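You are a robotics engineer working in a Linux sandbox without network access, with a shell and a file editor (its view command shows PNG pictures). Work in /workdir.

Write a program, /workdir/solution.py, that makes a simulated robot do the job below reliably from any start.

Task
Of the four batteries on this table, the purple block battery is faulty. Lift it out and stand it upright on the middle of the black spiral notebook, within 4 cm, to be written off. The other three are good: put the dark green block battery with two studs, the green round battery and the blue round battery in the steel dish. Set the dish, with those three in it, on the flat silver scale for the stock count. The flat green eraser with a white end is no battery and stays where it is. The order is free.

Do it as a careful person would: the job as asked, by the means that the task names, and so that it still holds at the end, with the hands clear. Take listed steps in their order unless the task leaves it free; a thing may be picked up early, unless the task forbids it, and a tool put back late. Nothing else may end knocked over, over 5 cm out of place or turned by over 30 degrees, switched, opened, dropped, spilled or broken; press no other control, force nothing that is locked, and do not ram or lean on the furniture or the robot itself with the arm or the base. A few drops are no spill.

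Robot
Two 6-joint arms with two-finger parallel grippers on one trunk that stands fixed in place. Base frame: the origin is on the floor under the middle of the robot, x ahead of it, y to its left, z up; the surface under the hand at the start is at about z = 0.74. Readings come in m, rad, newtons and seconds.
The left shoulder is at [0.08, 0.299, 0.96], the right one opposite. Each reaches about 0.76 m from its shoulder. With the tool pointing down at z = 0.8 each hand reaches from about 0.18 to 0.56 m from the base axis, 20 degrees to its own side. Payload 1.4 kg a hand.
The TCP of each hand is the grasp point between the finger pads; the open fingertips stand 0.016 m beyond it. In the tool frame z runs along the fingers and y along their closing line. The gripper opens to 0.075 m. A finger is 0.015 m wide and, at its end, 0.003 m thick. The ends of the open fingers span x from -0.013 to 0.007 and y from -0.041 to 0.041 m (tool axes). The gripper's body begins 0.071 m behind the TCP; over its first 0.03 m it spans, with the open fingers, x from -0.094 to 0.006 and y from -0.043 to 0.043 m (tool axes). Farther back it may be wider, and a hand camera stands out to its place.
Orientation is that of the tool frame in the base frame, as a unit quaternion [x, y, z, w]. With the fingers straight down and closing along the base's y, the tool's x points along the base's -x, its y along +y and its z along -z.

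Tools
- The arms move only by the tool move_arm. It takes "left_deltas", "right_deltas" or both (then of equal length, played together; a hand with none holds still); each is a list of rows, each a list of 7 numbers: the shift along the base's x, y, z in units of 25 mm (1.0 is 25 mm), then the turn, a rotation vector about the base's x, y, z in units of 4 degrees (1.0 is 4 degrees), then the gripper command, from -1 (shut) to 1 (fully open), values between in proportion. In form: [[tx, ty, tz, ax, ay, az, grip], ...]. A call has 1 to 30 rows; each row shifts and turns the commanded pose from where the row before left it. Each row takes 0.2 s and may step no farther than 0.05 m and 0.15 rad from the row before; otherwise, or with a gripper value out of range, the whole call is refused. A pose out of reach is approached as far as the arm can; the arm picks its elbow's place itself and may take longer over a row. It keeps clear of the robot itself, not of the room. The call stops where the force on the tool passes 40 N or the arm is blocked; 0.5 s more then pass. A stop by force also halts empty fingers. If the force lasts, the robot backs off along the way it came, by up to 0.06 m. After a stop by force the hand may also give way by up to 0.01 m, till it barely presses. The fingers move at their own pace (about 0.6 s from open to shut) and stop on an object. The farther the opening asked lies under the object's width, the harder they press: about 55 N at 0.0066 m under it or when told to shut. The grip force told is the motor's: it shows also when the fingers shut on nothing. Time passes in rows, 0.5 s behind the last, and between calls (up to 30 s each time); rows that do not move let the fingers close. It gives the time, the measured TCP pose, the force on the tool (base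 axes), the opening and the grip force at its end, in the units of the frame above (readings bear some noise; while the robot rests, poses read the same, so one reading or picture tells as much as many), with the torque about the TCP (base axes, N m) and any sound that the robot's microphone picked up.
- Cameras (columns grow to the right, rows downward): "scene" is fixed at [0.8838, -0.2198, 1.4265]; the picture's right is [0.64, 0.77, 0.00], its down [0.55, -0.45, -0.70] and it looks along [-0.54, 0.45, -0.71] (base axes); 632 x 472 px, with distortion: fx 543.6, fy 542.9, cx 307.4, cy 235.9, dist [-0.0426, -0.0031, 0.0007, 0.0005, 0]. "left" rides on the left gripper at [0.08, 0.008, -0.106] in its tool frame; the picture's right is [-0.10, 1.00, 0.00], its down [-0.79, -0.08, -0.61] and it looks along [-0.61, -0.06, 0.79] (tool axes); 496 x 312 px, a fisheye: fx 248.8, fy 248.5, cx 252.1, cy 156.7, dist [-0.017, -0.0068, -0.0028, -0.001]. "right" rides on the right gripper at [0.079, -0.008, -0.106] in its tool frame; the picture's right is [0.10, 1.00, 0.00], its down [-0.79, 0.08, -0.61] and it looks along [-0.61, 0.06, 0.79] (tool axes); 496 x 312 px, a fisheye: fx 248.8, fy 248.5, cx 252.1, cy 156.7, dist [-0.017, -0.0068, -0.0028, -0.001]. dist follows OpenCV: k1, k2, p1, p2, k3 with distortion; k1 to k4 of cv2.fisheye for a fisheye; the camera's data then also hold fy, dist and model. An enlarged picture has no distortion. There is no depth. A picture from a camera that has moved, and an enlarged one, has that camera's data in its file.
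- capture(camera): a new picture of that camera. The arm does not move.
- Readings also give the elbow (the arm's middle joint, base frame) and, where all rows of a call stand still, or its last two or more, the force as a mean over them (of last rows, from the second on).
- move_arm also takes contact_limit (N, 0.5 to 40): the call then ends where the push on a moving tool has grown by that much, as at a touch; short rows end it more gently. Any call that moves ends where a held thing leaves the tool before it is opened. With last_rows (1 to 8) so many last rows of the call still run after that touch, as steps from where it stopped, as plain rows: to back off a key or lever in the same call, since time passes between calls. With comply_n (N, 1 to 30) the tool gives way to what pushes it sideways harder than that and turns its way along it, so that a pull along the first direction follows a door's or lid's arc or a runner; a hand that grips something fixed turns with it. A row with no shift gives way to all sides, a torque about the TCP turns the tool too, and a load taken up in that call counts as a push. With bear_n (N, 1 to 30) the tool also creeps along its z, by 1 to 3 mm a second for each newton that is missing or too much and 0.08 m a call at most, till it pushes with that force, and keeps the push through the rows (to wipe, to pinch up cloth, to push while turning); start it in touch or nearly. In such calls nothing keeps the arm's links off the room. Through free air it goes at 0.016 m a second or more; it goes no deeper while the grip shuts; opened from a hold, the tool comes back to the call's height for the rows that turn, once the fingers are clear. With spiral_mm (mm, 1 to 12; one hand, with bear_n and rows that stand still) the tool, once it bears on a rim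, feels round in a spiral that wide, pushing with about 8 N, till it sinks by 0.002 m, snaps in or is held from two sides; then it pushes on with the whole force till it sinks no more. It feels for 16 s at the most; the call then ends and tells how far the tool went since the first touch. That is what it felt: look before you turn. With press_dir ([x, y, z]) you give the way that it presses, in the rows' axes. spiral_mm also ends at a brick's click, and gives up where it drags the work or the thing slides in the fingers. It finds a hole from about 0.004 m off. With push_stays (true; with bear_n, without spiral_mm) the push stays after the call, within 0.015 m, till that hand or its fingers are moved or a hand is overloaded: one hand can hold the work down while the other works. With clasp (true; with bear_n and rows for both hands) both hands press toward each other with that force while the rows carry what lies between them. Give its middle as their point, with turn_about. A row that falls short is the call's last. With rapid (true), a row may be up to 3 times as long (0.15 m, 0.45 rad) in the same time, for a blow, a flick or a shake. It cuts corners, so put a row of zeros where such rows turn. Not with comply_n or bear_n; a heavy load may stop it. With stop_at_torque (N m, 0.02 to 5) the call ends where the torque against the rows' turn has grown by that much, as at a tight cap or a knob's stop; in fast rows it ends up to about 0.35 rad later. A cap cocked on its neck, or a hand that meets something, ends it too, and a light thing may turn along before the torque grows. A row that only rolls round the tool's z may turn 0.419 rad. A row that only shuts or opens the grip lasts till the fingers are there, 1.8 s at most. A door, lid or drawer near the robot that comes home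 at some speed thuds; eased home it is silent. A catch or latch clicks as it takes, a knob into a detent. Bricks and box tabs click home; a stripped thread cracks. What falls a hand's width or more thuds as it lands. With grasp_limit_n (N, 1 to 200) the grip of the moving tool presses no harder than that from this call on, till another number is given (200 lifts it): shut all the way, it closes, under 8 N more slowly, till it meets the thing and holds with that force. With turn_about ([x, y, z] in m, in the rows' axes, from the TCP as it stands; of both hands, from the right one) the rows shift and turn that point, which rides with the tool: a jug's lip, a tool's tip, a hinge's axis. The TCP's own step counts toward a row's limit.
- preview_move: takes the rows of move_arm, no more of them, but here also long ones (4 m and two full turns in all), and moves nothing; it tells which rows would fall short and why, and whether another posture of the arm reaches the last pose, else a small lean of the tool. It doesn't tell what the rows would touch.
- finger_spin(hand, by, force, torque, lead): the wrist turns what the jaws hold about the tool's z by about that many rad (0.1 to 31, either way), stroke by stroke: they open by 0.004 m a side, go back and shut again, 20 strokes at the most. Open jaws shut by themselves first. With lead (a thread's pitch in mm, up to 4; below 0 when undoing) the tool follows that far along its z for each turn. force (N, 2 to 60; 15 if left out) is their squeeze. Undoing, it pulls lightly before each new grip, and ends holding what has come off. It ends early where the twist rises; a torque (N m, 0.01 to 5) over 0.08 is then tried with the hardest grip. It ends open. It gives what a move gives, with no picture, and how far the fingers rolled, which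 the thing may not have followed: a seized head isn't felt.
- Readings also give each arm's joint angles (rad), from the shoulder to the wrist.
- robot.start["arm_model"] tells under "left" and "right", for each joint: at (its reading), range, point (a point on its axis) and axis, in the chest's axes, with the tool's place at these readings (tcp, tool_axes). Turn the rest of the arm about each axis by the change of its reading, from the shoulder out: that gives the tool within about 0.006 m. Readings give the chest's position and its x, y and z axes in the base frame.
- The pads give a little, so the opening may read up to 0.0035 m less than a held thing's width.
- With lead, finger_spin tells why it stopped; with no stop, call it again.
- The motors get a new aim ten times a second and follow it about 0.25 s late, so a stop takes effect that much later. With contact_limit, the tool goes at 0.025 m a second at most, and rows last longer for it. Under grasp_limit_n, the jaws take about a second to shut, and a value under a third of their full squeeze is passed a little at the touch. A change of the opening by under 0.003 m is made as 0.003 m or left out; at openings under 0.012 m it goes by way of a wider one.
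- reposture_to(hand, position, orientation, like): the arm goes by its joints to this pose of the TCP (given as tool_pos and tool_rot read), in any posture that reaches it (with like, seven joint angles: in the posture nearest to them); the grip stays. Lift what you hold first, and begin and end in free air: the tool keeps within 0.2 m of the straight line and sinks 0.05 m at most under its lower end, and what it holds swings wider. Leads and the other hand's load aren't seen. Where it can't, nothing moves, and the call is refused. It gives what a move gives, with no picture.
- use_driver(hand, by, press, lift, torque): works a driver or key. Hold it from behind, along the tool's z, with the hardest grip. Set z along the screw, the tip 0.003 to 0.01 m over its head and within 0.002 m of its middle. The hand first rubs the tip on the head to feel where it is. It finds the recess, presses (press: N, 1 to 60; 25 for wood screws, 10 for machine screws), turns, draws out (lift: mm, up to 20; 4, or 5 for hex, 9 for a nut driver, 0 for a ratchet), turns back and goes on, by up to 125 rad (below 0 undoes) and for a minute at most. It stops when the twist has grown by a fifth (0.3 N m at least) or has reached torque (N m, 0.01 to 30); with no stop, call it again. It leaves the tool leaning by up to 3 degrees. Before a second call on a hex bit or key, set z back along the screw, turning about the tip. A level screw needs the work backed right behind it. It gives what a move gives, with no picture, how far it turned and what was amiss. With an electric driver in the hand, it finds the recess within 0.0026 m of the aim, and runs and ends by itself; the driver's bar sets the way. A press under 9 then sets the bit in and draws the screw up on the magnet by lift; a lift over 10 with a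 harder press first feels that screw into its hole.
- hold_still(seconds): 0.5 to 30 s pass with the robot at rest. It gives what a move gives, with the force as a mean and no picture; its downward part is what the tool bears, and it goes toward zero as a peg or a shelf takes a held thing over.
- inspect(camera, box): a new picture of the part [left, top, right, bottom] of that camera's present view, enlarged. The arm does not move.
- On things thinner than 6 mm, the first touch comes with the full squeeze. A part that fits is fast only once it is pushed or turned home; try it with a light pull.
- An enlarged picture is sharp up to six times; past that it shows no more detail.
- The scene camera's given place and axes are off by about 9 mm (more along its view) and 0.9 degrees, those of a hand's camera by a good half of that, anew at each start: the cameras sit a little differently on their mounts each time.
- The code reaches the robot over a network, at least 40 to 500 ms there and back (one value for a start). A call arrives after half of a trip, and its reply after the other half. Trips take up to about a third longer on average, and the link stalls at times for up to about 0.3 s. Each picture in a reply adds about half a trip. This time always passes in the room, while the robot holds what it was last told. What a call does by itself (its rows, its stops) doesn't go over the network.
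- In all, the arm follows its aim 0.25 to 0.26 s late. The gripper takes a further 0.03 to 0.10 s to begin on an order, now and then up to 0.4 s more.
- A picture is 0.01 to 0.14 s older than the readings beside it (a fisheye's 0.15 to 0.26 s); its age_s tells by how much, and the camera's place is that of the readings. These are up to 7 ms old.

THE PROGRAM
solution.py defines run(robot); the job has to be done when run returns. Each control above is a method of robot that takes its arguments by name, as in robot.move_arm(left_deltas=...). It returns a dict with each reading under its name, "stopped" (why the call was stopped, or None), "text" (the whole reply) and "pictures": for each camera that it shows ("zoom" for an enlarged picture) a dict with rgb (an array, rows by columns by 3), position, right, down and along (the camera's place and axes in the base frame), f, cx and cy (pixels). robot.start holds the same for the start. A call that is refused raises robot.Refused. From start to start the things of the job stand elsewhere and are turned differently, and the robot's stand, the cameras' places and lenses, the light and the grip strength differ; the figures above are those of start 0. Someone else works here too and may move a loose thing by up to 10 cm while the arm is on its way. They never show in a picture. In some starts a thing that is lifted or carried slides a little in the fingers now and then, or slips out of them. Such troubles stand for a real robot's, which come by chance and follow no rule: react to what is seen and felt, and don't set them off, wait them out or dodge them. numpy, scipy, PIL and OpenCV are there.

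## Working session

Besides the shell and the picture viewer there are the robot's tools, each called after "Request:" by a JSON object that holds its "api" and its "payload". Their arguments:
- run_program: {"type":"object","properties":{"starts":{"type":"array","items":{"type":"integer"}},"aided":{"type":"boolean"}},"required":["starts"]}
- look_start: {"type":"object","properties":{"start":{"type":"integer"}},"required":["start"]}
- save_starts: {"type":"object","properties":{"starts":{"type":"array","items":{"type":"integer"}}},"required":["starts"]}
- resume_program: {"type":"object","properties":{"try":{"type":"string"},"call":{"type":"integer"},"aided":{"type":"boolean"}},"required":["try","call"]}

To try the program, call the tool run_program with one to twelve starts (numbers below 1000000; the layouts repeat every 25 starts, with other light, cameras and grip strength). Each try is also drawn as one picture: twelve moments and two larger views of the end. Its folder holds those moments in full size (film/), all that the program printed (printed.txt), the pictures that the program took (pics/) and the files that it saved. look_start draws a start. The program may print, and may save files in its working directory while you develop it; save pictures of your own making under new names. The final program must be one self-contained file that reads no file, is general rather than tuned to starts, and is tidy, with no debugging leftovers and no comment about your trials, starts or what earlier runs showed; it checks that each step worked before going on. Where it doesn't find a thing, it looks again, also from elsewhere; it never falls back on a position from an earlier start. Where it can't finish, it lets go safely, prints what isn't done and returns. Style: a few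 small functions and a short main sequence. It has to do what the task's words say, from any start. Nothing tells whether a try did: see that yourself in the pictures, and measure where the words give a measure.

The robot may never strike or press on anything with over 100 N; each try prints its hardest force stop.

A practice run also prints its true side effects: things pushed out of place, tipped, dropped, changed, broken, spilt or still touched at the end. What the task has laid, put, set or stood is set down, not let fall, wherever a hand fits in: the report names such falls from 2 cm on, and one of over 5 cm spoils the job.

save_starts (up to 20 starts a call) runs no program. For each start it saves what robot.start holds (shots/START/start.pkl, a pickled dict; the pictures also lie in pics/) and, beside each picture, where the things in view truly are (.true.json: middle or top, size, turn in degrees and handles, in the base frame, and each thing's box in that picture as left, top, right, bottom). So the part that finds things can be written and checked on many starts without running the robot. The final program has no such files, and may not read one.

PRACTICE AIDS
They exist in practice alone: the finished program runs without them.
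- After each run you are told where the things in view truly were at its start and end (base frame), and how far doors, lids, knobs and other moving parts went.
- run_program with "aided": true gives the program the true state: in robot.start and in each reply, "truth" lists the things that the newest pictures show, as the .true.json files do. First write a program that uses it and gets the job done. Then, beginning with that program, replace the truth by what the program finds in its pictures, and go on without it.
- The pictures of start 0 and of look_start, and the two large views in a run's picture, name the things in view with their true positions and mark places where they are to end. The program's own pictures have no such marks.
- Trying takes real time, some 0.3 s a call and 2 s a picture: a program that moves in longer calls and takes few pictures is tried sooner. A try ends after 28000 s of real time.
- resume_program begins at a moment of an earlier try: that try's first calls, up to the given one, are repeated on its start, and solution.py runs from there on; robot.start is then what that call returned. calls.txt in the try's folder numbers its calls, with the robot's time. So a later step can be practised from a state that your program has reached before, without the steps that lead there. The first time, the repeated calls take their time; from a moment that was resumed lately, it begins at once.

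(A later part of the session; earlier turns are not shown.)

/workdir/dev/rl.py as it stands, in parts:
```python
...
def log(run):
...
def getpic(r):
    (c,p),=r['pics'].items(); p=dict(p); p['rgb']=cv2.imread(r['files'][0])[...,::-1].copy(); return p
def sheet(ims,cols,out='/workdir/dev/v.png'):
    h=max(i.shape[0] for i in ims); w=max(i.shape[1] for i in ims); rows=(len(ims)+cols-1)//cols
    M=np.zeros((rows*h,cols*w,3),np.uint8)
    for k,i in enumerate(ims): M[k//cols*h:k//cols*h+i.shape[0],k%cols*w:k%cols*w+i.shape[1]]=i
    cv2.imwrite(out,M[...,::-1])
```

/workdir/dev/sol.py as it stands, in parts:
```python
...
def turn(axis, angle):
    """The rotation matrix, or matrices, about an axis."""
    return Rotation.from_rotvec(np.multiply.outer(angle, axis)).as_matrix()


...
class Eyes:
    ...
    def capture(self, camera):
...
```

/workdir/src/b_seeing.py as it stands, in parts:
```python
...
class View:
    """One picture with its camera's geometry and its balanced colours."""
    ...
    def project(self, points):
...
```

View /workdir/runs/006_start3/film.png

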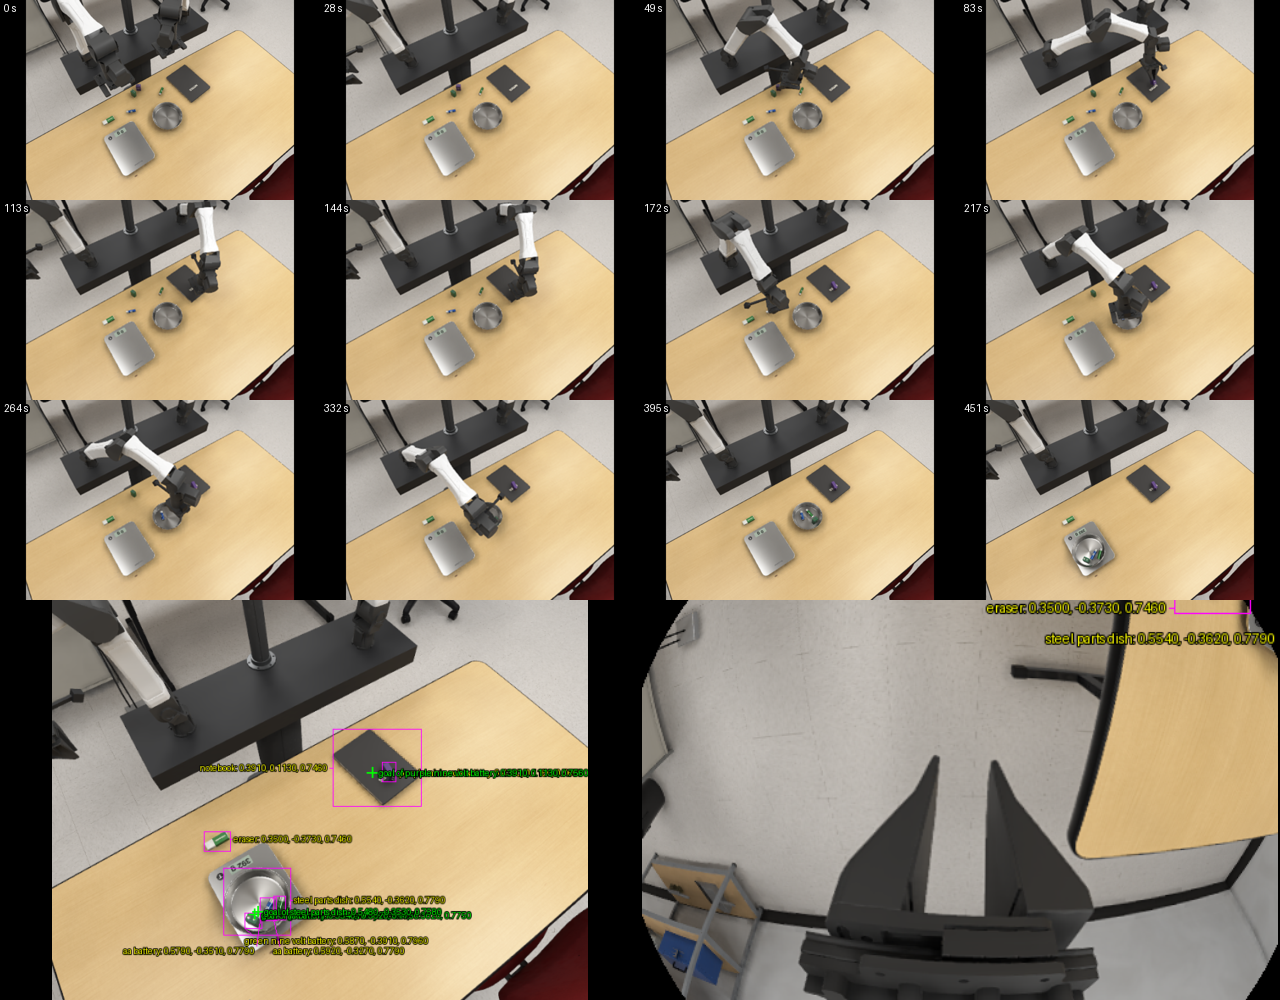

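```bash
cd /workdir/dev; sed -i 's|def rundir(n): .*|def rundir(n): return glob.glob(f"/workdir/runs/{n}" if "_" in str(n) else f"/workdir/runs/{int(n):03d}_*")[0]|' rl.py; python3 -c "
from rl import *
L=log('006_start3')
for i in range(46,58):
    n,k,r=L[i]
    if n=='move_arm':
        print(i+1,r['clock'],r['right_tool_pos'],r['right_force'],r['right_wrist_torque'],r['right_joint angles'],r['stopped'])
    if 'truth' in r and n!='move_arm':
        print([ (t['name'],t.get('centre'),t.get('tilt')) for t in r['truth'] if 'purple' in t['name'] or 'note' in t['name']])
print(L[54][2]['text'])
"; sed -n 150,260p ../runs/006_start3/printed.txt | cut -c1-200 | grep -v "inspect\|seen by\|^      [egbnsd]" | sed 's/stopped in row.*/STOP/'
```

```text
47 64.9 [0.2764, -0.1313, 0.7684] [-0.6, -0.9, 2.1] [0.0, -0.02, 0.0] [0.724, 0.689, 0.0, 1.873, 0.815, 1.621, -0.19] None
48 69.4 [0.34, -0.0253, 0.8174] [-4.6, -9.4, 0.6] [0.08, -0.02, 0.02] [0.937, 0.853, 0.0, 1.333, 1.117, 1.758, -0.845] None
49 73.8 [0.3931, 0.1228, 0.8084] [-4.6, -9.4, 1.2] [0.05, 0.01, -0.04] [1.059, 1.126, 0.0, 0.853, 1.1, 1.831, -1.815] None
50 74.8 [0.3935, 0.1232, 0.8085] [-3.4, -6.2, 0.7] [0.03, -0.01, -0.08] [1.059, 1.126, 0.0, 0.853, 1.1, 1.831, -1.826] None
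[('purple nine volt battery', [0.411, 0.111, 0.779], 45), ('notebook', [0.391, 0.113, 0.746], 0)]
52 77.1 [0.3965, 0.1238, 0.8084] [-2.9, -3.4, 2.7] [0.05, 0.06, 0.02] [1.054, 1.124, 0.0, 0.859, 1.086, 1.829, -1.841] None
53 78.1 [0.3962, 0.124, 0.8084] [1.3, 3.2, 1.2] [-0.04, 0.01, 0.02] [1.054, 1.122, 0.0, 0.86, 1.086, 1.829, -1.84] None
54 79.5 [0.3949, 0.1229, 0.8088] [-3.5, -6.4, -0.2] [0.02, -0.06, 0.0] [1.056, 1.122, 0.0, 0.857, 1.096, 1.827, -1.84] stopped in row 3 (right hand): the force on the tool changed by as much as was asked; the commanded pose now lies on the row's line, as far along as the tool got
55 83.0 [0.4039, 0.1291, 0.8086] [0.1, 1.3, 0.2] [-0.1, -0.04, -0.03] [1.058, 1.126, 0.0, 0.873, 1.028, 1.869, -1.838] stopped in row 13 (right hand): the force on the tool changed by as much as was asked; the commanded pose now lies on the row's line, as far along as the tool got
56 84.3 [0.4034, 0.1294, 0.8082] [-2.0, -4.4, 0.8] [-0.07, -0.05, -0.03] [1.058, 1.126, 0.0, 0.873, 1.03, 1.862, -1.838] None
57 85.7 [0.4024, 0.1281, 0.8278] [4.4, 9.7, -0.4] [-0.04, 0.04, -0.07] [1.058, 1.114, 0.0, 0.817, 1.112, 1.862, -1.84] None
58 90.7 [0.4702, -0.395, 0.8857] [8.1, -1.1, 0.1] [-0.09, -0.01, 0.07] [-0.082, 0.803, 0.0, 1.117, 1.3, 1.728, -0.946] None
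clock: 83.0
left_tool_pos: [0.0424, 0.5608, 0.9412]
left_tool_rot: [0.737, -0.676, 0.002, 0.004]
left_force: [0.1, 0.3, 0.3]
left_wrist_torque: [0.01, -0.01, 0.0]
left_finger_gap: 0.0749
left_finger_force: 0.0
left_joint angles: [-1.641, 0.147, 0.0, 1.824, 1.18, 1.573, 0.016]
left_elbow: [0.056, 0.358, 1.221]
right_tool_pos: [0.4039, 0.1291, 0.8086]
right_tool_rot: [0.979, -0.129, 0.159, 0.005]
right_force: [0.1, 1.3, 0.2]
right_wrist_torque: [-0.1, -0.04, -0.03]
right_finger_gap: 0.0157
right_finger_force: 53.9
right_joint angles: [1.058, 1.126, 0.0, 0.873, 1.028, 1.869, -1.838]
right_elbow: [0.187, -0.075, 1.074]
right joints allow a turn about the tool's z of: [0.524, -0.175]
chest position: [0.0001, 0.0001, 0.96]
chest axes: [[1.0, 0.0, 0.0], [0.0, 1.0, 0.0], [0.0, 0.0, 1.0]]
stopped in row 13 (right hand): the force on the tool changed by as much as was asked; the commanded pose now lies on the row's line, as far along as the tool got
LINE UP purple block battery [0.4195 0.1474 0.7642] yaw -9 m 0.99 LYING z=[ 1.  -0.2  0. ] offset [-0.0206  0.0383  0.0013] mount [-0.      0.002   0.0068]
PLAN purple block battery left pos [0.4274 0.1462 0.7694] z [ 0.  0. -1.] y [0.16 0.99 0.  ] gap 0.049 -> [0.4112 0.3079 0.758 ] y [-0.99  0.16  0.  ] None 0.3s
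  #69 l n=2 d=[ -2.2 -22.4   0. ] g=0.30 -> t=108.7 [0.4478, 0.107, 0.8336] F[1.4, 0.0, -0.1] gap 0.0490  
  #70 l n=7 d=[  0.    0.  -25.9] g=0.30 6-> t=110.9 [0.4489, 0.1047, 0.8127] F[-0.1, 0.3, 1.4] gap 0.0490  
  #71 capture {'camera': 'left'}
CLOSE purple block battery [0.4195 0.1474 0.7642] yaw -9 m 1.00 LYING z=[ 1.  -0.1  0. ] offset [-0.018   0.0382  0.0001]
  #73 l n=1 d=[-3.5  3.3  0. ] g=0.30 -> t=112.8 [0.441, 0.1092, 0.804] F[6.2, -2.8, 0.0] gap 0.0490  
  #74 l n=1 d=[ 4.4 -1.2  8.7] g=0.30 -> t=113.8 [0.4429, 0.1075, 0.8073] F[7.6, -3.0, -1.9] gap 0.0490  
  #75 l n=1 d=[2.5 0.5 5.4] g=0.30 -> t=114.9 [0.4452, 0.1071, 0.8124] F[-3.5, 1.7, -0.4] gap 0.0490  
  #76 l n=18 d=[  0.    0.  -68.1] g=0.30 6-> t=116.1 [0.4458, 0.1072, 0.8112] F[-1.3, 0.0, -0.1] gap 0.0490 STOP
  #77 l n=17 d=[  0.    0.  -66.9] g=0.30 12-> t=120.3 [0.4484, 0.1054, 0.7686] F[-3.2, 1.0, 8.2] gap 0.0490  
  #78 l n=3 d=[ 0.   0.  39.6] g=0.30 -> t=121.7 [0.4402, 0.1099, 0.7747] F[-2.0, 0.6, -2.2] gap 0.0490  
  #79 l n=3 d=[ 5.2 -1.9 33.5] g=0.30 -> t=123.1 [0.4471, 0.1061, 0.8116] F[-3.2, 2.2, -2.5] gap 0.0490  
  #80 l n=1 d=[ 0.   0.  -3.4] g=0.30 6-> t=124.1 [0.4475, 0.106, 0.8117] F[-0.7, 1.3, -1.2] gap 0.0490  
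  #81 capture {'camera': 'left'}
CLOSE purple block battery [0.4195 0.1474 0.7642] yaw -9 m 1.00 LYING z=[ 1.  -0.1  0. ] offset [-0.0187  0.0378 -0.0003]
  #83 l n=1 d=[-1.4  2.4  0. ] g=0.30 -> t=125.9 [0.4478, 0.1077, 0.812] F[0.7, -1.3, -1.9] gap 0.0490  
  #84 l n=17 d=[  0.    0.  -67.3] g=0.30 6-> t=128.7 [0.4494, 0.1067, 0.7891] F[-2.7, 0.8, -0.9] gap 0.0490 STOP
  #85 l n=12 d=[  0.    0.  -44.4] g=0.30 12-> t=132.0 [0.4522, 0.106, 0.7686] F[-2.3, 0.3, 7.5] gap 0.0490  
  #86 l n=3 d=[ 0.   0.  39.6] g=0.30 -> t=133.4 [0.4436, 0.1084, 0.774] F[0.3, 0.7, -2.9] gap 0.0490  
  #87 l n=3 d=[ 2.5 -0.  34.2] g=0.30 -> t=134.8 [0.4483, 0.108, 0.8098] F[-2.4, 1.1, -1.0] gap 0.0490  
  #88 l n=1 d=[ 0.   0.  -1.6] g=0.30 6-> t=136.0 [0.4488, 0.1073, 0.8079] F[-0.3, 0.6, -0.9] gap 0.0490 STOP
  #89 l n=1 d=[0.  0.  0.3] g=0.30 12-> t=137.0 [0.4494, 0.1076, 0.8081] F[-0.1, -0.1, -1.0] gap 0.0490  
  #90 capture {'camera': 'left'}
CLOSE purple block battery [0.4195 0.1474 0.7642] yaw -8 m 1.00 LYING z=[ 1.  -0.1  0. ] offset [-0.0194  0.0367  0.0008]
  #92 l n=1 d=[-2.5  2.   0. ] g=0.30 -> t=138.9 [0.448, 0.1085, 0.8078] F[1.2, -0.4, -0.9] gap 0.0490  
  #93 l n=17 d=[  0.    0.  -64.1] g=0.30 6-> t=140.3 [0.4489, 0.1084, 0.806] F[3.2, -2.4, 0.6] gap 0.0490 STOP
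  #94 l n=16 d=[  0.    0.  -62.3] g=0.30 12-> t=144.3 [0.4519, 0.1076, 0.7685] F[-0.6, -0.2, 8.8] gap 0.0490  
  #95 l n=3 d=[ 0.   0.  39.6] g=0.30 -> t=145.7 [0.4445, 0.1112, 0.7742] F[2.3, -0.6, -3.0] gap 0.0490  
Setback: the fingers do not get down round the purple block battery
  #96 l n=30 d=[-405.   448.1  165.8] g=0.30 -> t=152.6 [0.0441, 0.5607, 0.9492] F[0.5, 3.3, 0.4] gap 0.0490  
  #97 capture {'camera': 'scene'}
      purple block battery [0.4197 0.1473 0.7644] yaw -13 m 0.96 LYING z=[ 1.  -0.2  0. ]
SURVEY offset {'left': array([-0.0194,  0.0367,  0.0009]), 'right': array([-0.0214,  0.0179,  0.011 ])}
      purple block battery [0.4197 0.1473 0.7644] yaw -13 m 0.96 LYING z=[ 1.  -0.2  0. ]
PLAN blue round battery right pos [ 0.3505 -0.222   0.7591] z [ 0.08  0.19 -0.98] y [-0.93  0.38  0.  ] gap 0.046 -> [ 0.4613 -0.094   0.7743] y [-0.99  0.13  0.  ] dish 0.2s
  #103 r n=25 d=[ 331.2  316.  -116.3] g=1.00 -> t=163.3 [0.3702, -0.2419, 0.8352] F[-5.1, -2.2, 1.6] gap 0.0745  
  #104 capture {'camera': 'right'}
LINE UP blue round battery [ 0.3512 -0.2205  0.7471] yaw 67 m 0.88 offset [-0.0227  0.0166  0.0107] mount [-0.0048  0.0005 -0.0015]
PLAN blue round battery right pos [ 0.3505 -0.222   0.7591] z [ 0.08  0.19 -0.98] y [-0.92  0.39  0.  ] gap 0.046 -> [ 0.4681 -0.1104  0.7743] y [0.61 0.79 0.  ] dish 0.1s
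  #107 r n=1 d=[3.1 3.3 0. ] g=0.23 -> t=166.4 [0.3741, -0.2392, 0.835] F[-3.3, -1.4, -0.7] gap 0.0458  
  #108 r n=15 d=[  0.    0.  -59.5] g=0.23 6-> t=170.2 [0.3775, -0.2366, 0.7774] F[0.2, 0.4, 1.5] gap 0.0458  
  #109 capture {'camera': 'right'}
CLOSE blue round battery [ 0.3512 -0.2205  0.7471] yaw 67 m 0.83 offset [-0.0209  0.0133  0.0109]
  #111 r n=1 d=[-6.1  1.2  0. ] g=0.23 -> t=172.0 [0.3695, -0.2362, 0.7728] F[4.9, -0.8, -1.7] gap 0.0458  
  #112 r n=1 d=[1.9 0.8 4.6] g=0.23 -> t=172.9 [0.3699, -0.236, 0.7755] F[1.4, -0.4, -2.3] gap 0.0458  
  #113 r n=14 d=[  0.    0.  -52.3] g=0.23 6-> t=175.5 [0.3741, -0.2347, 0.7584] F[2.6, -0.3, -0.3] gap 0.0458 STOP
  #114 r n=9 d=[  0.    0.  -35.2] g=0.23 12-> t=177.3 [0.3723, -0.2351, 0.7585] F[0.8, -0.6, 0.4] gap 0.0458 STOP
  #115 r n=2 d=[ 0.   0.  27.1] g=0.23 -> t=178.5 [0.3707, -0.2362, 0.7793] F[-2.8, 0.4, -2.5] gap 0.0458  
  #116 r n=1 d=[0.7 0.8 6.3] g=0.23 -> t=179.5 [0.3714, -0.2353, 0.7854] F[0.2, -0.9, -1.6] gap 0.0458  
  #117 r n=1 d=[0.  0.  0.2] g=0.23 6-> t=180.5 [0.3715, -0.2353, 0.7854] F[-0.4, -0.1, -2.3] gap 0.0458  
  #118 capture {'camera': 'right'}
CLOSE blue round battery [ 0.3512 -0.2205  0.7471] yaw 67 m 0.85 offset [-0.0208  0.0195  0.0019]
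  #120 r n=1 d=[-0.2 -6.2  0. ] g=0.23 -> t=182.3 [0.3736, -0.2379, 0.7878] F[4.7, 1.7, -1.8] gap 0.0458  
  #121 r n=1 d=[-2.3 -3.6 -2.4] g=0.23 -> t=183.3 [0.3728, -0.2418, 0.7877] F[0.9, 1.0, -0.5] gap 0.0458  
  #122 r n=14 d=[  0.    0.  -55.5] g=0.23 6-> t=186.2 [0.3744, -0.2419, 0.7581] F[-0.5, -0.5, 0.4] gap 0.0458 STOP
  #123 r n=7 d=[  0.    0.  -25.9] g=0.23 12-> t=187.9 [0.3729, -0.242, 0.7584] F[-0.8, -1.0, 0.6] gap 0.0458 STOP
  #124 r n=2 d=[0. 0. 0.] g=-1.00 -> t=189.5 [0.3744, -0.2417, 0.7582] F[-1.2, -0.2, 0.4] gap 0.0129  
  #125 r n=17 d=[55.3 44.4 70.9] g=-1.00 -> t=193.8 [0.43, -0.1983, 0.8298] F[-4.6, -2.6, -0.8] gap 0.0129  
  #126 r n=17 d=[59.2 67.4  2.9] g=-1.00 -> t=198.0 [0.4883, -0.1306, 0.8341] F[-6.0, -2.7, -0.4] gap 0.0129  
  #127 r n=1 d=[ 0.6  0.7 -2.1] g=-1.00 -> t=199.0 [0.4905, -0.1297, 0.8319] F[3.8, 0.9, 0.9] gap 0.0129  
  #128 capture {'camera': 'right'}
AIM dish [ 0.487  -0.0917  0.7622] yaw 0 m 0.61 was [ 0.4885 -0.0924  0.7622] -> blue round battery [ 0.4735 -0.115   0.7623] yaw -23 m 0.68
  #129 r n=7 d=[ 2.2 -4.2  0.4] g=-1.00 -> t=201.8 [0.4927, -0.1345, 0.8296] F[7.9, 3.9, -0.2] gap 0.0129  
  #130 r n=1 d=[-0.   0.6  2.7] g=-1.00 -> t=202.8 [0.4915, -0.133, 0.8294] F[1.9, 0.1, -0.4] gap 0.0129  
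  #131 r n=23 d=[  0.   0. -92.] g=-1.00 6-> t=204.8 [0.4908, -0.1334, 0.8195] F[-2.5, 0.5, 0.3] gap 0.0129 STOP
  #132 r n=21 d=[  0.    0.  -82.1] g=-1.00 12-> t=209.9 [0.4942, -0.1316, 0.7734] F[1.7, 0.8, 0.8] gap 0.0129 STOP
  #133 r n=9 d=[  0.   0. -36.] g=-1.00 12-> t=212.3 [0.4943, -0.1307, 0.7735] F[1.1, 0.7, 0.4] gap 0.0129 STOP
  #134 r n=2 d=[0. 0. 0.] g=-0.38 -> t=213.7 [0.4948, -0.1311, 0.7736] F[-1.5, -1.2, 0.1] gap 0.0231  
  #135 r n=5 d=[ 0.   0.  74.5] g=-0.38 -> t=215.5 [0.4911, -0.1318, 0.8373] F[1.9, 0.3, -2.1] gap 0.0231  
  #136 r n=2 d=[0. 0. 0.] g=1.00 -> t=217.0 [0.4922, -0.1314, 0.8388] F[2.6, 1.3, -1.2] gap 0.0749  
  #137 capture {'camera': 'right'}
  #139 r n=27 d=[-452.7 -427.7  101.2] g=1.00 -> t=224.2 [0.0426, -0.5621, 0.9449] F[0.6, -3.8, 1.2] gap 0.0749  
  #140 capture {'camera': 'scene'}
```

```bash
cd /workdir/dev; python3 -c "
from rl import *
L=log('006_start3')
ims=[]
for i in (42,50):
    ims.append(cv2.resize(getpic(L[i][2])['rgb'],None,fx=1.3,fy=1.3))
    print([t for t in L[i][2]['truth'] if 'purple' in t['name']])
for i in range(46,52):
    print(i+1,'truth' in L[i][2], L[i][2]['text'][-300:].replace('\n',' | '))
import glob
fs=sorted(glob.glob('/workdir/runs/006_start3/film/*'));print(fs)
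ims.append(cv2.imread(fs[3])[...,::-1])
sheet(ims,2)
"
```

```text
[{'name': 'purple nine volt battery', 'centre': [0.273, -0.145, 0.764], 'size': [0.026, 0.017, 0.048], 'yaw': 53.0, 'tilt': 0, 'foot_top_z': [0.74, 0.788]}]
[{'name': 'purple nine volt battery', 'centre': [0.411, 0.111, 0.779], 'size': [0.026, 0.017, 0.048], 'yaw': 164.0, 'tilt': 45, 'foot_top_z': [0.753, 0.806]}]
47 True 57 | right_finger_force: 53.5 | right_joint angles: [0.724, 0.689, 0.0, 1.873, 0.815, 1.621, -0.19] | right_elbow: [0.2011, -0.1752, 1.164] | right joints allow a turn about the tool's z of: [2.269, -1.92] | chest position: [0.0001, 0.0001, 0.96] | chest axes: [[1.0, 0.0, 0.0], [0.0, 1.0, 0.0], [0.0, 0.0, 1.0]]
48 True 7 | right_finger_force: 54.0 | right_joint angles: [0.937, 0.853, 0.0, 1.333, 1.117, 1.758, -0.845] | right_elbow: [0.1891, -0.124, 1.134] | right joints allow a turn about the tool's z of: [2.967, -1.222] | chest position: [0.0001, 0.0001, 0.96] | chest axes: [[1.0, 0.0, 0.0], [0.0, 1.0, 0.0], [0.0, 0.0, 1.0]]
49 True 57 | right_finger_force: 53.7 | right_joint angles: [1.059, 1.126, 0.0, 0.853, 1.1, 1.831, -1.815] | right_elbow: [0.1861, -0.075, 1.0729] | right joints allow a turn about the tool's z of: [0.524, -0.175] | chest position: [0.0001, 0.0001, 0.96] | chest axes: [[1.0, 0.0, 0.0], [0.0, 1.0, 0.0], [0.0, 0.0, 1.0]]
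50 True 7 | right_finger_force: 54.4 | right_joint angles: [1.059, 1.126, 0.0, 0.853, 1.1, 1.831, -1.826] | right_elbow: [0.1861, -0.0751, 1.0741] | right joints allow a turn about the tool's z of: [0.524, -0.175] | chest position: [0.0001, 0.0001, 0.96] | chest axes: [[1.0, 0.0, 0.0], [0.0, 1.0, 0.0], [0.0, 0.0, 1.0]]
51 True taken
52 True right_finger_force: 53.7 | right_joint angles: [1.054, 1.124, 0.0, 0.859, 1.086, 1.829, -1.841] | right_elbow: [0.1869, -0.0761, 1.0739] | right joints allow a turn about the tool's z of: [0.524, -0.175] | chest position: [0.0001, 0.0001, 0.96] | chest axes: [[1.0, 0.0, 0.0], [0.0, 1.0, 0.0], [0.0, 0.0, 1.0]]
['/workdir/runs/006_start3/film/00_0s.png', '/workdir/runs/006_start3/film/01_28s.png', '/workdir/runs/006_start3/film/02_49s.png', '/workdir/runs/006_start3/film/03_83s.png', '/workdir/runs/006_start3/film/04_113s.png', '/workdir/runs/006_start3/film/05_144s.png', '/workdir/runs/006_start3/film/06_172s.png', '/workdir/runs/006_start3/film/07_217s.png', '/workdir/runs/006_start3/film/08_264s.png', '/workdir/runs/006_start3/film/09_332s.png', '/workdir/runs/006_start3/film/10_395s.png', '/workdir/runs/006_start3/film/11_451s.png']
```

View /workdir/dev/v.png

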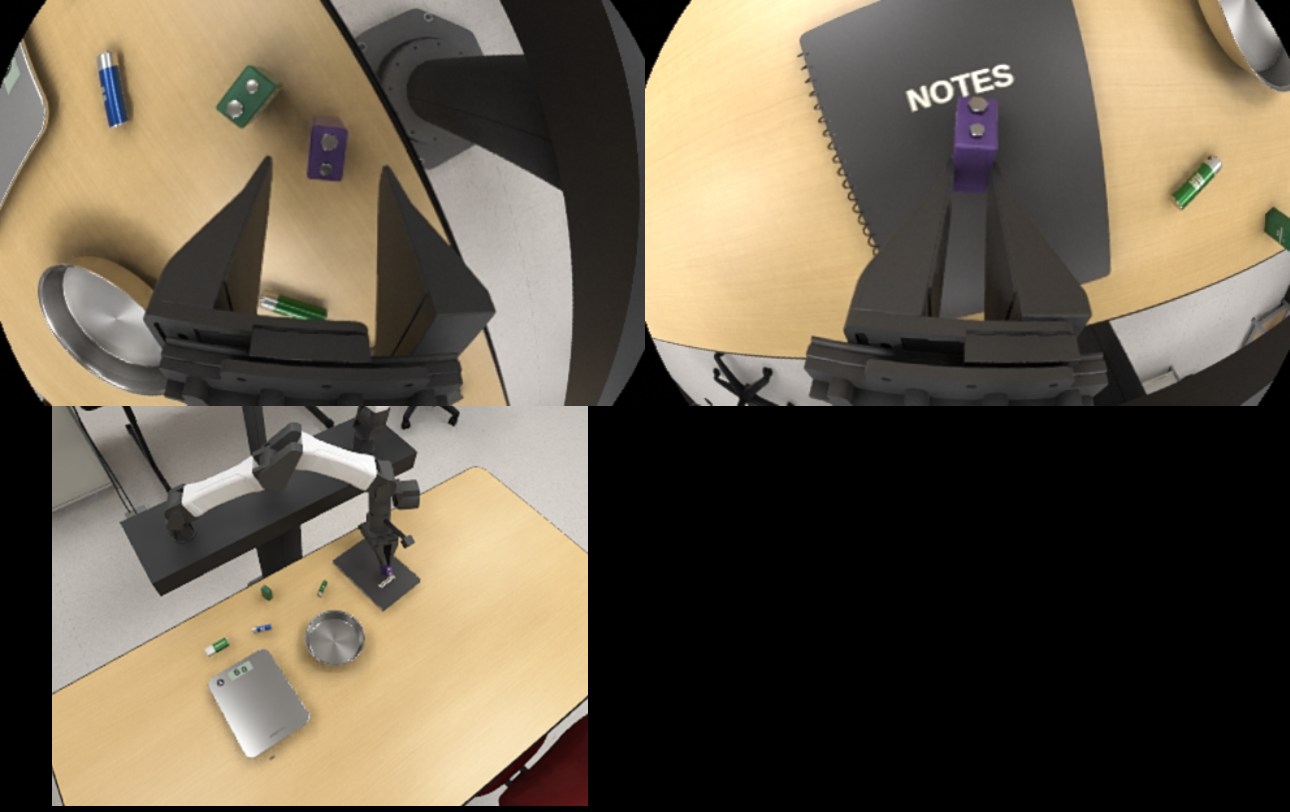

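```bash
cd /workdir/dev; cat > t_pnp.py <<'E'
from rl import *
from scipy.optimize import least_squares
from scipy.spatial.transform import Rotation as R
L=log('006_start3')
r=L[50][2]; p=getpic(r)
for t in r['truth']: print(t)
print({k:v for k,v in p.items() if k!='rgb'})
im=cv2.resize(p['rgb'],None,fx=2.5,fy=2.5,interpolation=cv2.INTER_CUBIC)
v=S.View(p)
for t in r['truth']:
    if 'centre' not in t or 'size' not in t: continue
    rot=S.turn(S.UP,np.radians(t['yaw'])); h=np.array(t['size'])/2
    pts=np.array([[-1,-1,1],[1,-1,1],[1,1,1],[-1,1,1],[-1,-1,1]])*h@rot.T+t['centre']
    pts=np.vstack([np.linspace(a,b,10) for a,b in zip(pts,pts[1:])])
    cv2.polylines(im,[((v.project(pts)+.5)*2.5).astype(np.int32)],False,(255,0,0),1)
sheet([im],1)
E
python3 t_pnp.py
```

```text
{'name': 'purple nine volt battery', 'centre': [0.411, 0.111, 0.779], 'size': [0.026, 0.017, 0.048], 'yaw': 164.0, 'tilt': 45, 'foot_top_z': [0.753, 0.806]}
{'name': 'notebook', 'centre': [0.391, 0.113, 0.746], 'size': [0.155, 0.21, 0.013], 'yaw': -84.0, 'tilt': 0, 'foot_top_z': [0.74, 0.753]}
{'name': 'green nine volt battery', 'centre': [0.291, -0.188, 0.764], 'size': [0.026, 0.017, 0.048], 'yaw': -161.0, 'tilt': 0, 'foot_top_z': [0.74, 0.788]}
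{'name': 'steel parts dish', 'centre': [0.505, -0.114, 0.761], 'size': [0.15, 0.146, 0.042], 'yaw': 81.0, 'tilt': 0, 'foot_top_z': [0.74, 0.782]}
{'name': 'aa battery', 'centre': [0.356, -0.051, 0.747], 'size': [0.05, 0.014, 0.015], 'yaw': 126.0, 'tilt': 0, 'foot_top_z': [0.74, 0.754]}
{'name': 'aa battery', 'centre': [0.369, -0.25, 0.747], 'size': [0.05, 0.014, 0.015], 'yaw': 68.0, 'tilt': 0, 'foot_top_z': [0.74, 0.754]}
{'name': 'bench scale pan', 'top': [0.548, -0.353, 0.758], 'size': [0.146, 0.14], 'yaw': -90.0}
{'position': array([0.4421, 0.1183, 0.9314]), 'right': array([-0.1713, -0.9848,  0.0284]), 'down': array([-0.9084,  0.169 ,  0.3826]), 'along': array([-0.3816,  0.0398, -0.9235]), 'f': 248.8, 'cx': 252.1, 'cy': 156.7, 'fy': 248.5, 'dist': array([-0.017 , -0.0068, -0.0028, -0.001 ]), 'model': 'fisheye', 'age_s': 0.239}
```

View /workdir/dev/v.png

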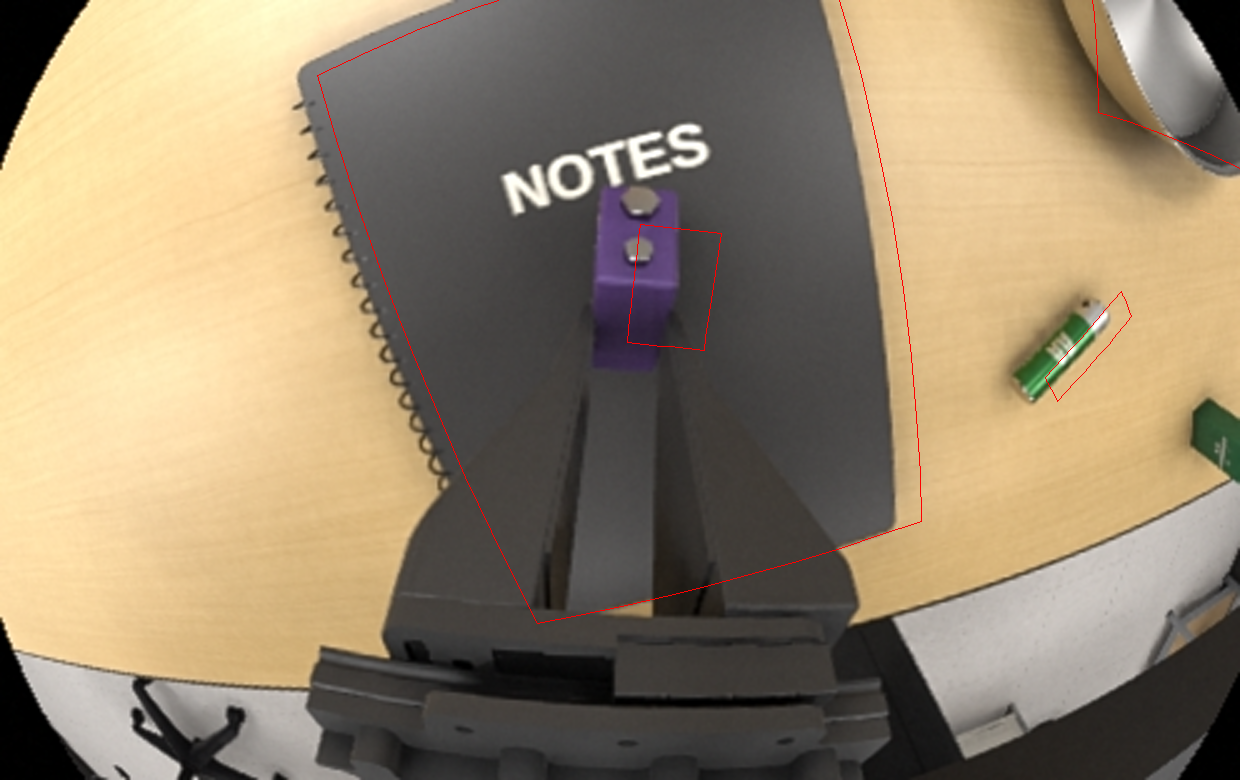

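```bash
cd /workdir; cp solution.py dev/keep_debug.py; cat > solution.py <<'E'
import numpy as np
from scipy.spatial.transform import Rotation as R
np.set_printoptions(precision=4,suppress=True,linewidth=200)
def run(robot):
    h='left'
    st={'r':robot.start}
    def show(tag,r):
        st['r']=r
        print(tag,'t=%.1f'%r['clock'],r[h+'_tool_pos'],'z',R.from_quat(r[h+'_tool_rot']).as_matrix()[:,2],'F',r[h+'_force'],'T',r[h+'_wrist_torque'],'gap',r[h+'_finger_gap'],r['stopped'])
        print('     |',r['text'].split('chest axes')[1].split('\n',1)[1:] )
    def mv(d,n,g,tag='',**k):
        rows=[[*(np.array(d)/n/0.025),0,0,0,g]]*n
        show(tag+str(d)+str(k),robot.move_arm(**{h+'_deltas':rows},**k))
    def see(c='scene'):
        r=robot.capture(camera=c)
        for t in r['truth']:
            if 'dish' in t['name'] or 'pan' in t['name'] or 'batt' in t['name']: print('      ',t['name'],t.get('centre',t.get('top')),t.get('tilt'),t.get('yaw'),t.get('foot_top_z'))
    show('start',robot.start); see()
    mv([0,0,.02],3,-1); see()
    mv([0,0,.02],3,-1); see()
    mv([0,0,.03],3,-1); see(); see('left')
    mv([-.04,-.17,0],14,-1); see(); see('left')
    mv([0,0,0],25,-1,bear_n=5,press_dir=[0,0,-1]); see()
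    mv([0,0,0],3,-1)
    mv([0,0,0],2,-.45); see()
    mv([0,0,.08],6,-.45); see()
    # empty-hand touches
    mv([0.0,.2,0],10,0)
    mv([0,0,-.05],5,0)
    mv([0,0,0],20,0,bear_n=2,press_dir=[0,0,-1])
    mv([0,0,0],3,0)
    mv([0,0,0],2,-1)
    mv([0,0,.045],4,0)
    mv([0,0,-.03],15,0,bear_n=1,press_dir=[0,0,-1])
    mv([0,0,0],10,0,bear_n=1,press_dir=[0,0,-1])
    mv([0,0,.06],4,0)
    mv([-.2,0.05,0],10,0)
    mv([0,0,0],20,0,bear_n=2,press_dir=[0,0,-1])
    mv([0,0,0],3,0)
    mv([0,0,.045],4,0)
    mv([0,0,0],20,0,bear_n=1,press_dir=[0,0,-1])
    mv([0,0,0],3,0)
    mv([0,0,.045],4,0)
    mv([0,0,0],20,0,bear_n=4,press_dir=[0,0,-1])
    mv([0,0,0],3,0)
    mv([0,0,.045],4,0)
E
```

```text
(no output)
```

Request:
{"api": "resume_program", "payload": {"try": "006_start0", "call": 170, "aided": true}}

```text
start 0: the program ran to its end; ended at 308 s after 37 calls; force stops 0; side effects: none; picture: runs/007_start0/film.png
truly, at the start (base frame, m): purple nine volt battery middle [0.462, 0.253, 0.764], turned -7.0 degrees; notebook middle [0.5, 0.481, 0.746], turned 11.0 degrees; green nine volt battery middle [0.293, 0.202, 0.764], turned 11.0 degrees; steel parts dish middle [0.585, 0.214, 0.761], turned 91.0 degrees; aa battery middle [0.39, 0.315, 0.747], turned -119.0 degrees; aa battery middle [0.383, 0.12, 0.747], turned 127.0 degrees; bench scale pan top [0.548, 0.038, 0.758], turned -90.0 degrees; eraser middle [0.35, 0.018, 0.746], turned -90.0 degrees; bench scale tare button middle [0.444, -0.017, 0.759], slid to -0.0 (shut 0.0, open 0.002); bench scale middle [0.53, 0.038, 0.749], turned -90.0 degrees
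truly, at the end (base frame, m): purple nine volt battery middle [0.504, 0.483, 0.777], turned 15.0 degrees; notebook middle [0.5, 0.481, 0.746], turned 11.0 degrees; green nine volt battery middle [0.539, 0.019, 0.796], turned 178.0 degrees; steel parts dish middle [0.533, 0.036, 0.779], turned 83.0 degrees; aa battery middle [0.538, -0.009, 0.779], turned 174.0 degrees; aa battery middle [0.545, 0.037, 0.779], turned -177.0 degrees; bench scale pan top [0.548, 0.038, 0.758], turned -90.0 degrees; eraser middle [0.35, 0.018, 0.746], turned -90.0 degrees; bench scale tare button middle [0.444, -0.017, 0.759], slid to -0.0 (shut 0.0, open 0.002); bench scale middle [0.53, 0.038, 0.749], turned -90.0 degrees
truly, parts that move: bench scale tare button slides from 0 (shut) to 2 (open) mm: -0 at the start, -0 to -0 on the way, -0 at the end; far swivel chair seat turns from 0 (shut) to 360 (open) degrees: 0 at the start, 0 to 0 on the way, 0 at the end
-4.4, 1.0, 2.6] T [0.06, 0.02, 0.06] gap 0.0374 None
     | []
[0, 0, 0]{} t=273.9 [0.4812, 0.2232, 0.7797] z [ 0.2566  0.0719 -0.9638] F [-0.7, 0.5, 1.3] T [0.01, 0.04, 0.05] gap 0.0374 None
     | []
[0, 0, 0]{} t=275.1 [0.4814, 0.2229, 0.7795] z [ 0.2573  0.0685 -0.9639] F [-0.6, 0.6, 2.2] T [0.06, 0.04, 0.02] gap 0.0 None
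     | []
[0, 0, 0.045]{} t=276.6 [0.4762, 0.2249, 0.8113] z [ 0.2317  0.08   -0.9695] F [-4.4, 0.8, -1.4] T [-0.02, -0.08, 0.01] gap 0.038 None
     | []
[0, 0, -0.03]{'bear_n': 1, 'press_dir': [0, 0, -1]} t=280.2 [0.4826, 0.2219, 0.7674] z [ 0.2584  0.0701 -0.9635] F [-1.3, 0.6, 1.1] T [0.03, 0.04, 0.03] gap 0.038 None
     | []
[0, 0, 0]{'bear_n': 1, 'press_dir': [0, 0, -1]} t=282.8 [0.4832, 0.2222, 0.7588] z [ 0.2599  0.0692 -0.9632] F [-3.7, 0.6, 5.5] T [-0.08, 0.1, 0.01] gap 0.038 None
     | []
[0, 0, 0.06]{} t=284.2 [0.4772, 0.2234, 0.8008] z [ 0.2321  0.077  -0.9696] F [-0.3, 0.3, -1.4] T [0.0, -0.05, -0.01] gap 0.038 None
     | []
[-0.2, 0.05, 0]{} t=286.8 [0.2798, 0.2717, 0.8093] z [ 0.2432  0.069  -0.9675] F [4.9, -2.2, -1.9] T [-0.02, 0.04, 0.04] gap 0.038 None
     | []
[0, 0, 0]{'bear_n': 2, 'press_dir': [0, 0, -1]} t=291.3 [0.2798, 0.2707, 0.7816] z [ 0.2522  0.065  -0.9655] F [0.6, 0.2, 2.2] T [-0.01, 0.07, 0.02] gap 0.038 None
     | []
[0, 0, 0]{} t=292.5 [0.2798, 0.2706, 0.7816] z [ 0.2522  0.065  -0.9655] F [0.9, -0.7, 2.4] T [-0.01, 0.04, 0.02] gap 0.038 None
     | []
[0, 0, 0.045]{} t=293.9 [0.275, 0.2732, 0.8218] z [ 0.2346  0.0703 -0.9696] F [-1.9, 1.5, -2.6] T [-0.05, -0.05, -0.03] gap 0.038 None
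     | []
[0, 0, 0]{'bear_n': 1, 'press_dir': [0, 0, -1]} t=298.5 [0.2802, 0.2711, 0.8117] z [ 0.2522  0.065  -0.9655] F [-0.1, -0.2, 2.1] T [0.03, 0.07, -0.04] gap 0.038 None
     | []
[0, 0, 0]{} t=299.7 [0.2801, 0.2711, 0.8117] z [ 0.2522  0.065  -0.9655] F [-0.9, -1.0, 1.9] T [-0.05, 0.05, 0.0] gap 0.038 None
     | []
[0, 0, 0.045]{} t=301.1 [0.2748, 0.2735, 0.8509] z [ 0.2314  0.0726 -0.9701] F [0.2, 0.8, -3.9] T [-0.12, -0.08, -0.07] gap 0.038 None
     | []
[0, 0, 0]{'bear_n': 4, 'press_dir': [0, 0, -1]} t=305.6 [0.2795, 0.2714, 0.7948] z [ 0.2506  0.0661 -0.9658] F [-0.7, 0.8, 2.3] T [0.0, 0.07, 0.01] gap 0.038 None
     | []
[0, 0, 0]{} t=306.8 [0.2795, 0.2713, 0.7943] z [ 0.2491  0.0673 -0.9661] F [-0.3, -0.6, 1.7] T [-0.02, 0.05, 0.0] gap 0.038 None
     | []
[0, 0, 0.045]{} t=308.2 [0.2754, 0.2733, 0.8338] z [ 0.2341  0.073  -0.9695] F [-0.3, -0.1, -3.5] T [-0.05, -0.01, 0.02] gap 0.038 None
     | []
```

```bash
cd /workdir; grep -v "| \[\]" runs/007_start0/printed.txt | head -70 | cut -c1-220
```

```text
start t=245.2 [0.5223, 0.1973, 0.7838] z [ 0.2635  0.0891 -0.9605] F [-2.4, 0.6, 3.6] T [-0.26, -0.47, -0.04] gap 0.0025 None
       purple nine volt battery [0.504, 0.483, 0.777] 0 15.0 [0.753, 0.801]
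       green nine volt battery [0.596, 0.198, 0.779] 3 179.0 [0.755, 0.804]
       steel parts dish [0.591, 0.214, 0.763] 3 85.0 [0.737, 0.789]
       aa battery [0.596, 0.169, 0.761] 118 173.0 [0.751, 0.772]
       aa battery [0.602, 0.217, 0.763] 149 -173.0 [0.753, 0.773]
       bench scale pan [0.548, 0.038, 0.758] None -90.0 None
[0, 0, 0.02]{} t=246.5 [0.5211, 0.1968, 0.7872] z [ 0.2498  0.0868 -0.9644] F [0.5, 0.4, -3.8] T [0.0, -0.1, 0.1] gap 0.0024 None
       purple nine volt battery [0.504, 0.483, 0.777] 0 15.0 [0.753, 0.801]
       green nine volt battery [0.595, 0.197, 0.78] 4 179.0 [0.755, 0.805]
       steel parts dish [0.59, 0.213, 0.764] 4 85.0 [0.736, 0.791]
       aa battery [0.595, 0.169, 0.762] 112 173.0 [0.751, 0.773]
       aa battery [0.601, 0.216, 0.763] 156 -174.0 [0.753, 0.774]
       bench scale pan [0.548, 0.038, 0.758] None -90.0 None
[0, 0, 0.02]{} t=247.8 [0.5085, 0.1973, 0.7946] z [ 0.1946  0.0827 -0.9774] F [-4.6, 1.8, -4.2] T [0.02, 0.03, 0.0] gap 0.0024 None
       purple nine volt battery [0.504, 0.483, 0.777] 0 15.0 [0.753, 0.801]
       green nine volt battery [0.581, 0.197, 0.782] 7 178.0 [0.756, 0.808]
       steel parts dish [0.575, 0.213, 0.766] 7 84.0 [0.735, 0.797]
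       aa battery [0.579, 0.168, 0.765] 114 174.0 [0.752, 0.777]
       aa battery [0.586, 0.215, 0.765] 155 -175.0 [0.753, 0.777]
       bench scale pan [0.548, 0.038, 0.758] None -90.0 None
[0, 0, 0.03]{} t=249.2 [0.5015, 0.1974, 0.8207] z [ 0.1613  0.0798 -0.9837] F [5.5, -1.9, -7.1] T [0.01, 0.16, 0.03] gap 0.0024 None
       purple nine volt battery [0.504, 0.483, 0.777] 0 15.0 [0.753, 0.801]
       green nine volt battery [0.573, 0.196, 0.804] 9 178.0 [0.778, 0.83]
       steel parts dish [0.567, 0.213, 0.788] 9 84.0 [0.755, 0.822]
       aa battery [0.571, 0.168, 0.787] 110 174.0 [0.774, 0.8]
       aa battery [0.578, 0.215, 0.787] 155 -175.0 [0.774, 0.8]
       bench scale pan [0.548, 0.038, 0.758] None -90.0 None
       purple nine volt battery [0.504, 0.483, 0.777] 0 15.0 [0.753, 0.801]
       green nine volt battery [0.573, 0.196, 0.804] 9 178.0 [0.778, 0.83]
       steel parts dish [0.567, 0.213, 0.788] 9 84.0 [0.755, 0.822]
       aa battery [0.571, 0.168, 0.787] 109 174.0 [0.774, 0.8]
       aa battery [0.578, 0.215, 0.787] 155 -175.0 [0.774, 0.8]
       bench scale pan [0.548, 0.038, 0.758] None -90.0 None
[-0.04, -0.17, 0]{} t=252.8 [0.4673, 0.0243, 0.8317] z [ 0.1823  0.0642 -0.9811] F [-8.4, 7.6, -4.8] T [-0.1, 0.29, -0.01] gap 0.0024 None
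       purple nine volt battery [0.504, 0.483, 0.777] 0 15.0 [0.753, 0.801]
       green nine volt battery [0.539, 0.021, 0.815] 8 177.0 [0.79, 0.841]
       steel parts dish [0.534, 0.036, 0.799] 8 83.0 [0.768, 0.831]
       aa battery [0.538, -0.002, 0.799] 59 173.0 [0.785, 0.812]
       aa battery [0.545, 0.038, 0.798] 156 -176.0 [0.785, 0.811]
       bench scale pan [0.548, 0.038, 0.758] None -90.0 None
       purple nine volt battery [0.504, 0.483, 0.777] 0 15.0 [0.753, 0.801]
       green nine volt battery [0.539, 0.021, 0.815] 8 177.0 [0.79, 0.841]
       steel parts dish [0.534, 0.036, 0.799] 8 83.0 [0.768, 0.831]
       aa battery [0.538, -0.002, 0.799] 63 173.0 [0.786, 0.811]
       aa battery [0.545, 0.038, 0.798] 156 -176.0 [0.785, 0.811]
       bench scale pan [0.548, 0.038, 0.758] None -90.0 None
[0, 0, 0]{'bear_n': 5, 'press_dir': [0, 0, -1]} t=258.6 [0.4686, 0.0233, 0.8121] z [ 0.2092  0.0812 -0.9745] F [1.0, -2.9, 2.6] T [0.0, -0.06, -0.04] gap 0.0024 None
       purple nine volt battery [0.504, 0.483, 0.777] 0 15.0 [0.753, 0.801]
       green nine volt battery [0.54, 0.019, 0.799] 6 177.0 [0.774, 0.825]
       steel parts dish [0.535, 0.035, 0.783] 6 83.0 [0.753, 0.813]
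       aa battery [0.539, -0.011, 0.782] 119 174.0 [0.769, 0.794]
       aa battery [0.546, 0.037, 0.782] 157 -176.0 [0.771, 0.794]
       bench scale pan [0.548, 0.038, 0.758] None -90.0 None
[0, 0, 0]{} t=259.9 [0.4688, 0.0233, 0.812] z [ 0.2092  0.0812 -0.9745] F [1.3, -3.1, 2.9] T [-0.03, -0.05, -0.02] gap 0.0024 None
[0, 0, 0]{} t=261.9 [0.4672, 0.0226, 0.8123] z [ 0.2064  0.0806 -0.9751] F [0.4, 0.2, 0.4] T [-0.03, 0.02, 0.04] gap 0.0204 None
       purple nine volt battery [0.504, 0.483, 0.777] 0 15.0 [0.753, 0.801]
       green nine volt battery [0.538, 0.019, 0.796] 0 178.0 [0.772, 0.82]
       steel parts dish [0.533, 0.035, 0.779] 0 83.0 [0.758, 0.8]
       aa battery [0.538, -0.01, 0.779] 115 175.0 [0.77, 0.789]
       aa battery [0.545, 0.037, 0.779] 164 -176.0 [0.77, 0.788]
       bench scale pan [0.548, 0.038, 0.758] None -90.0 None
[0, 0, 0.08]{} t=263.8 [0.4755, 0.0226, 0.8776] z [ 0.2254  0.0748 -0.9714] F [7.8, -6.8, -0.2] T [-0.05, 0.04, -0.04] gap 0.0204 None
       purple nine volt battery [0.504, 0.483, 0.777] 0 15.0 [0.753, 0.801]
       green nine volt battery [0.539, 0.019, 0.796] 0 178.0 [0.772, 0.82]
       steel parts dish [0.533, 0.036, 0.779] 0 83.0 [0.758, 0.8]
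       aa battery [0.538, -0.009, 0.779] 112 174.0 [0.77, 0.789]
       aa battery [0.545, 0.037, 0.779] 167 -177.0 [0.771, 0.788]
       bench scale pan [0.548, 0.038, 0.758] None -90.0 None
[0.0, 0.2, 0]{} t=266.6 [0.4794, 0.224, 0.8836] z [ 0.2345  0.0782 -0.969 ] F [4.1, -1.1, -0.9] T [0.03, 0.01, 0.09] gap 0.0374 None
```

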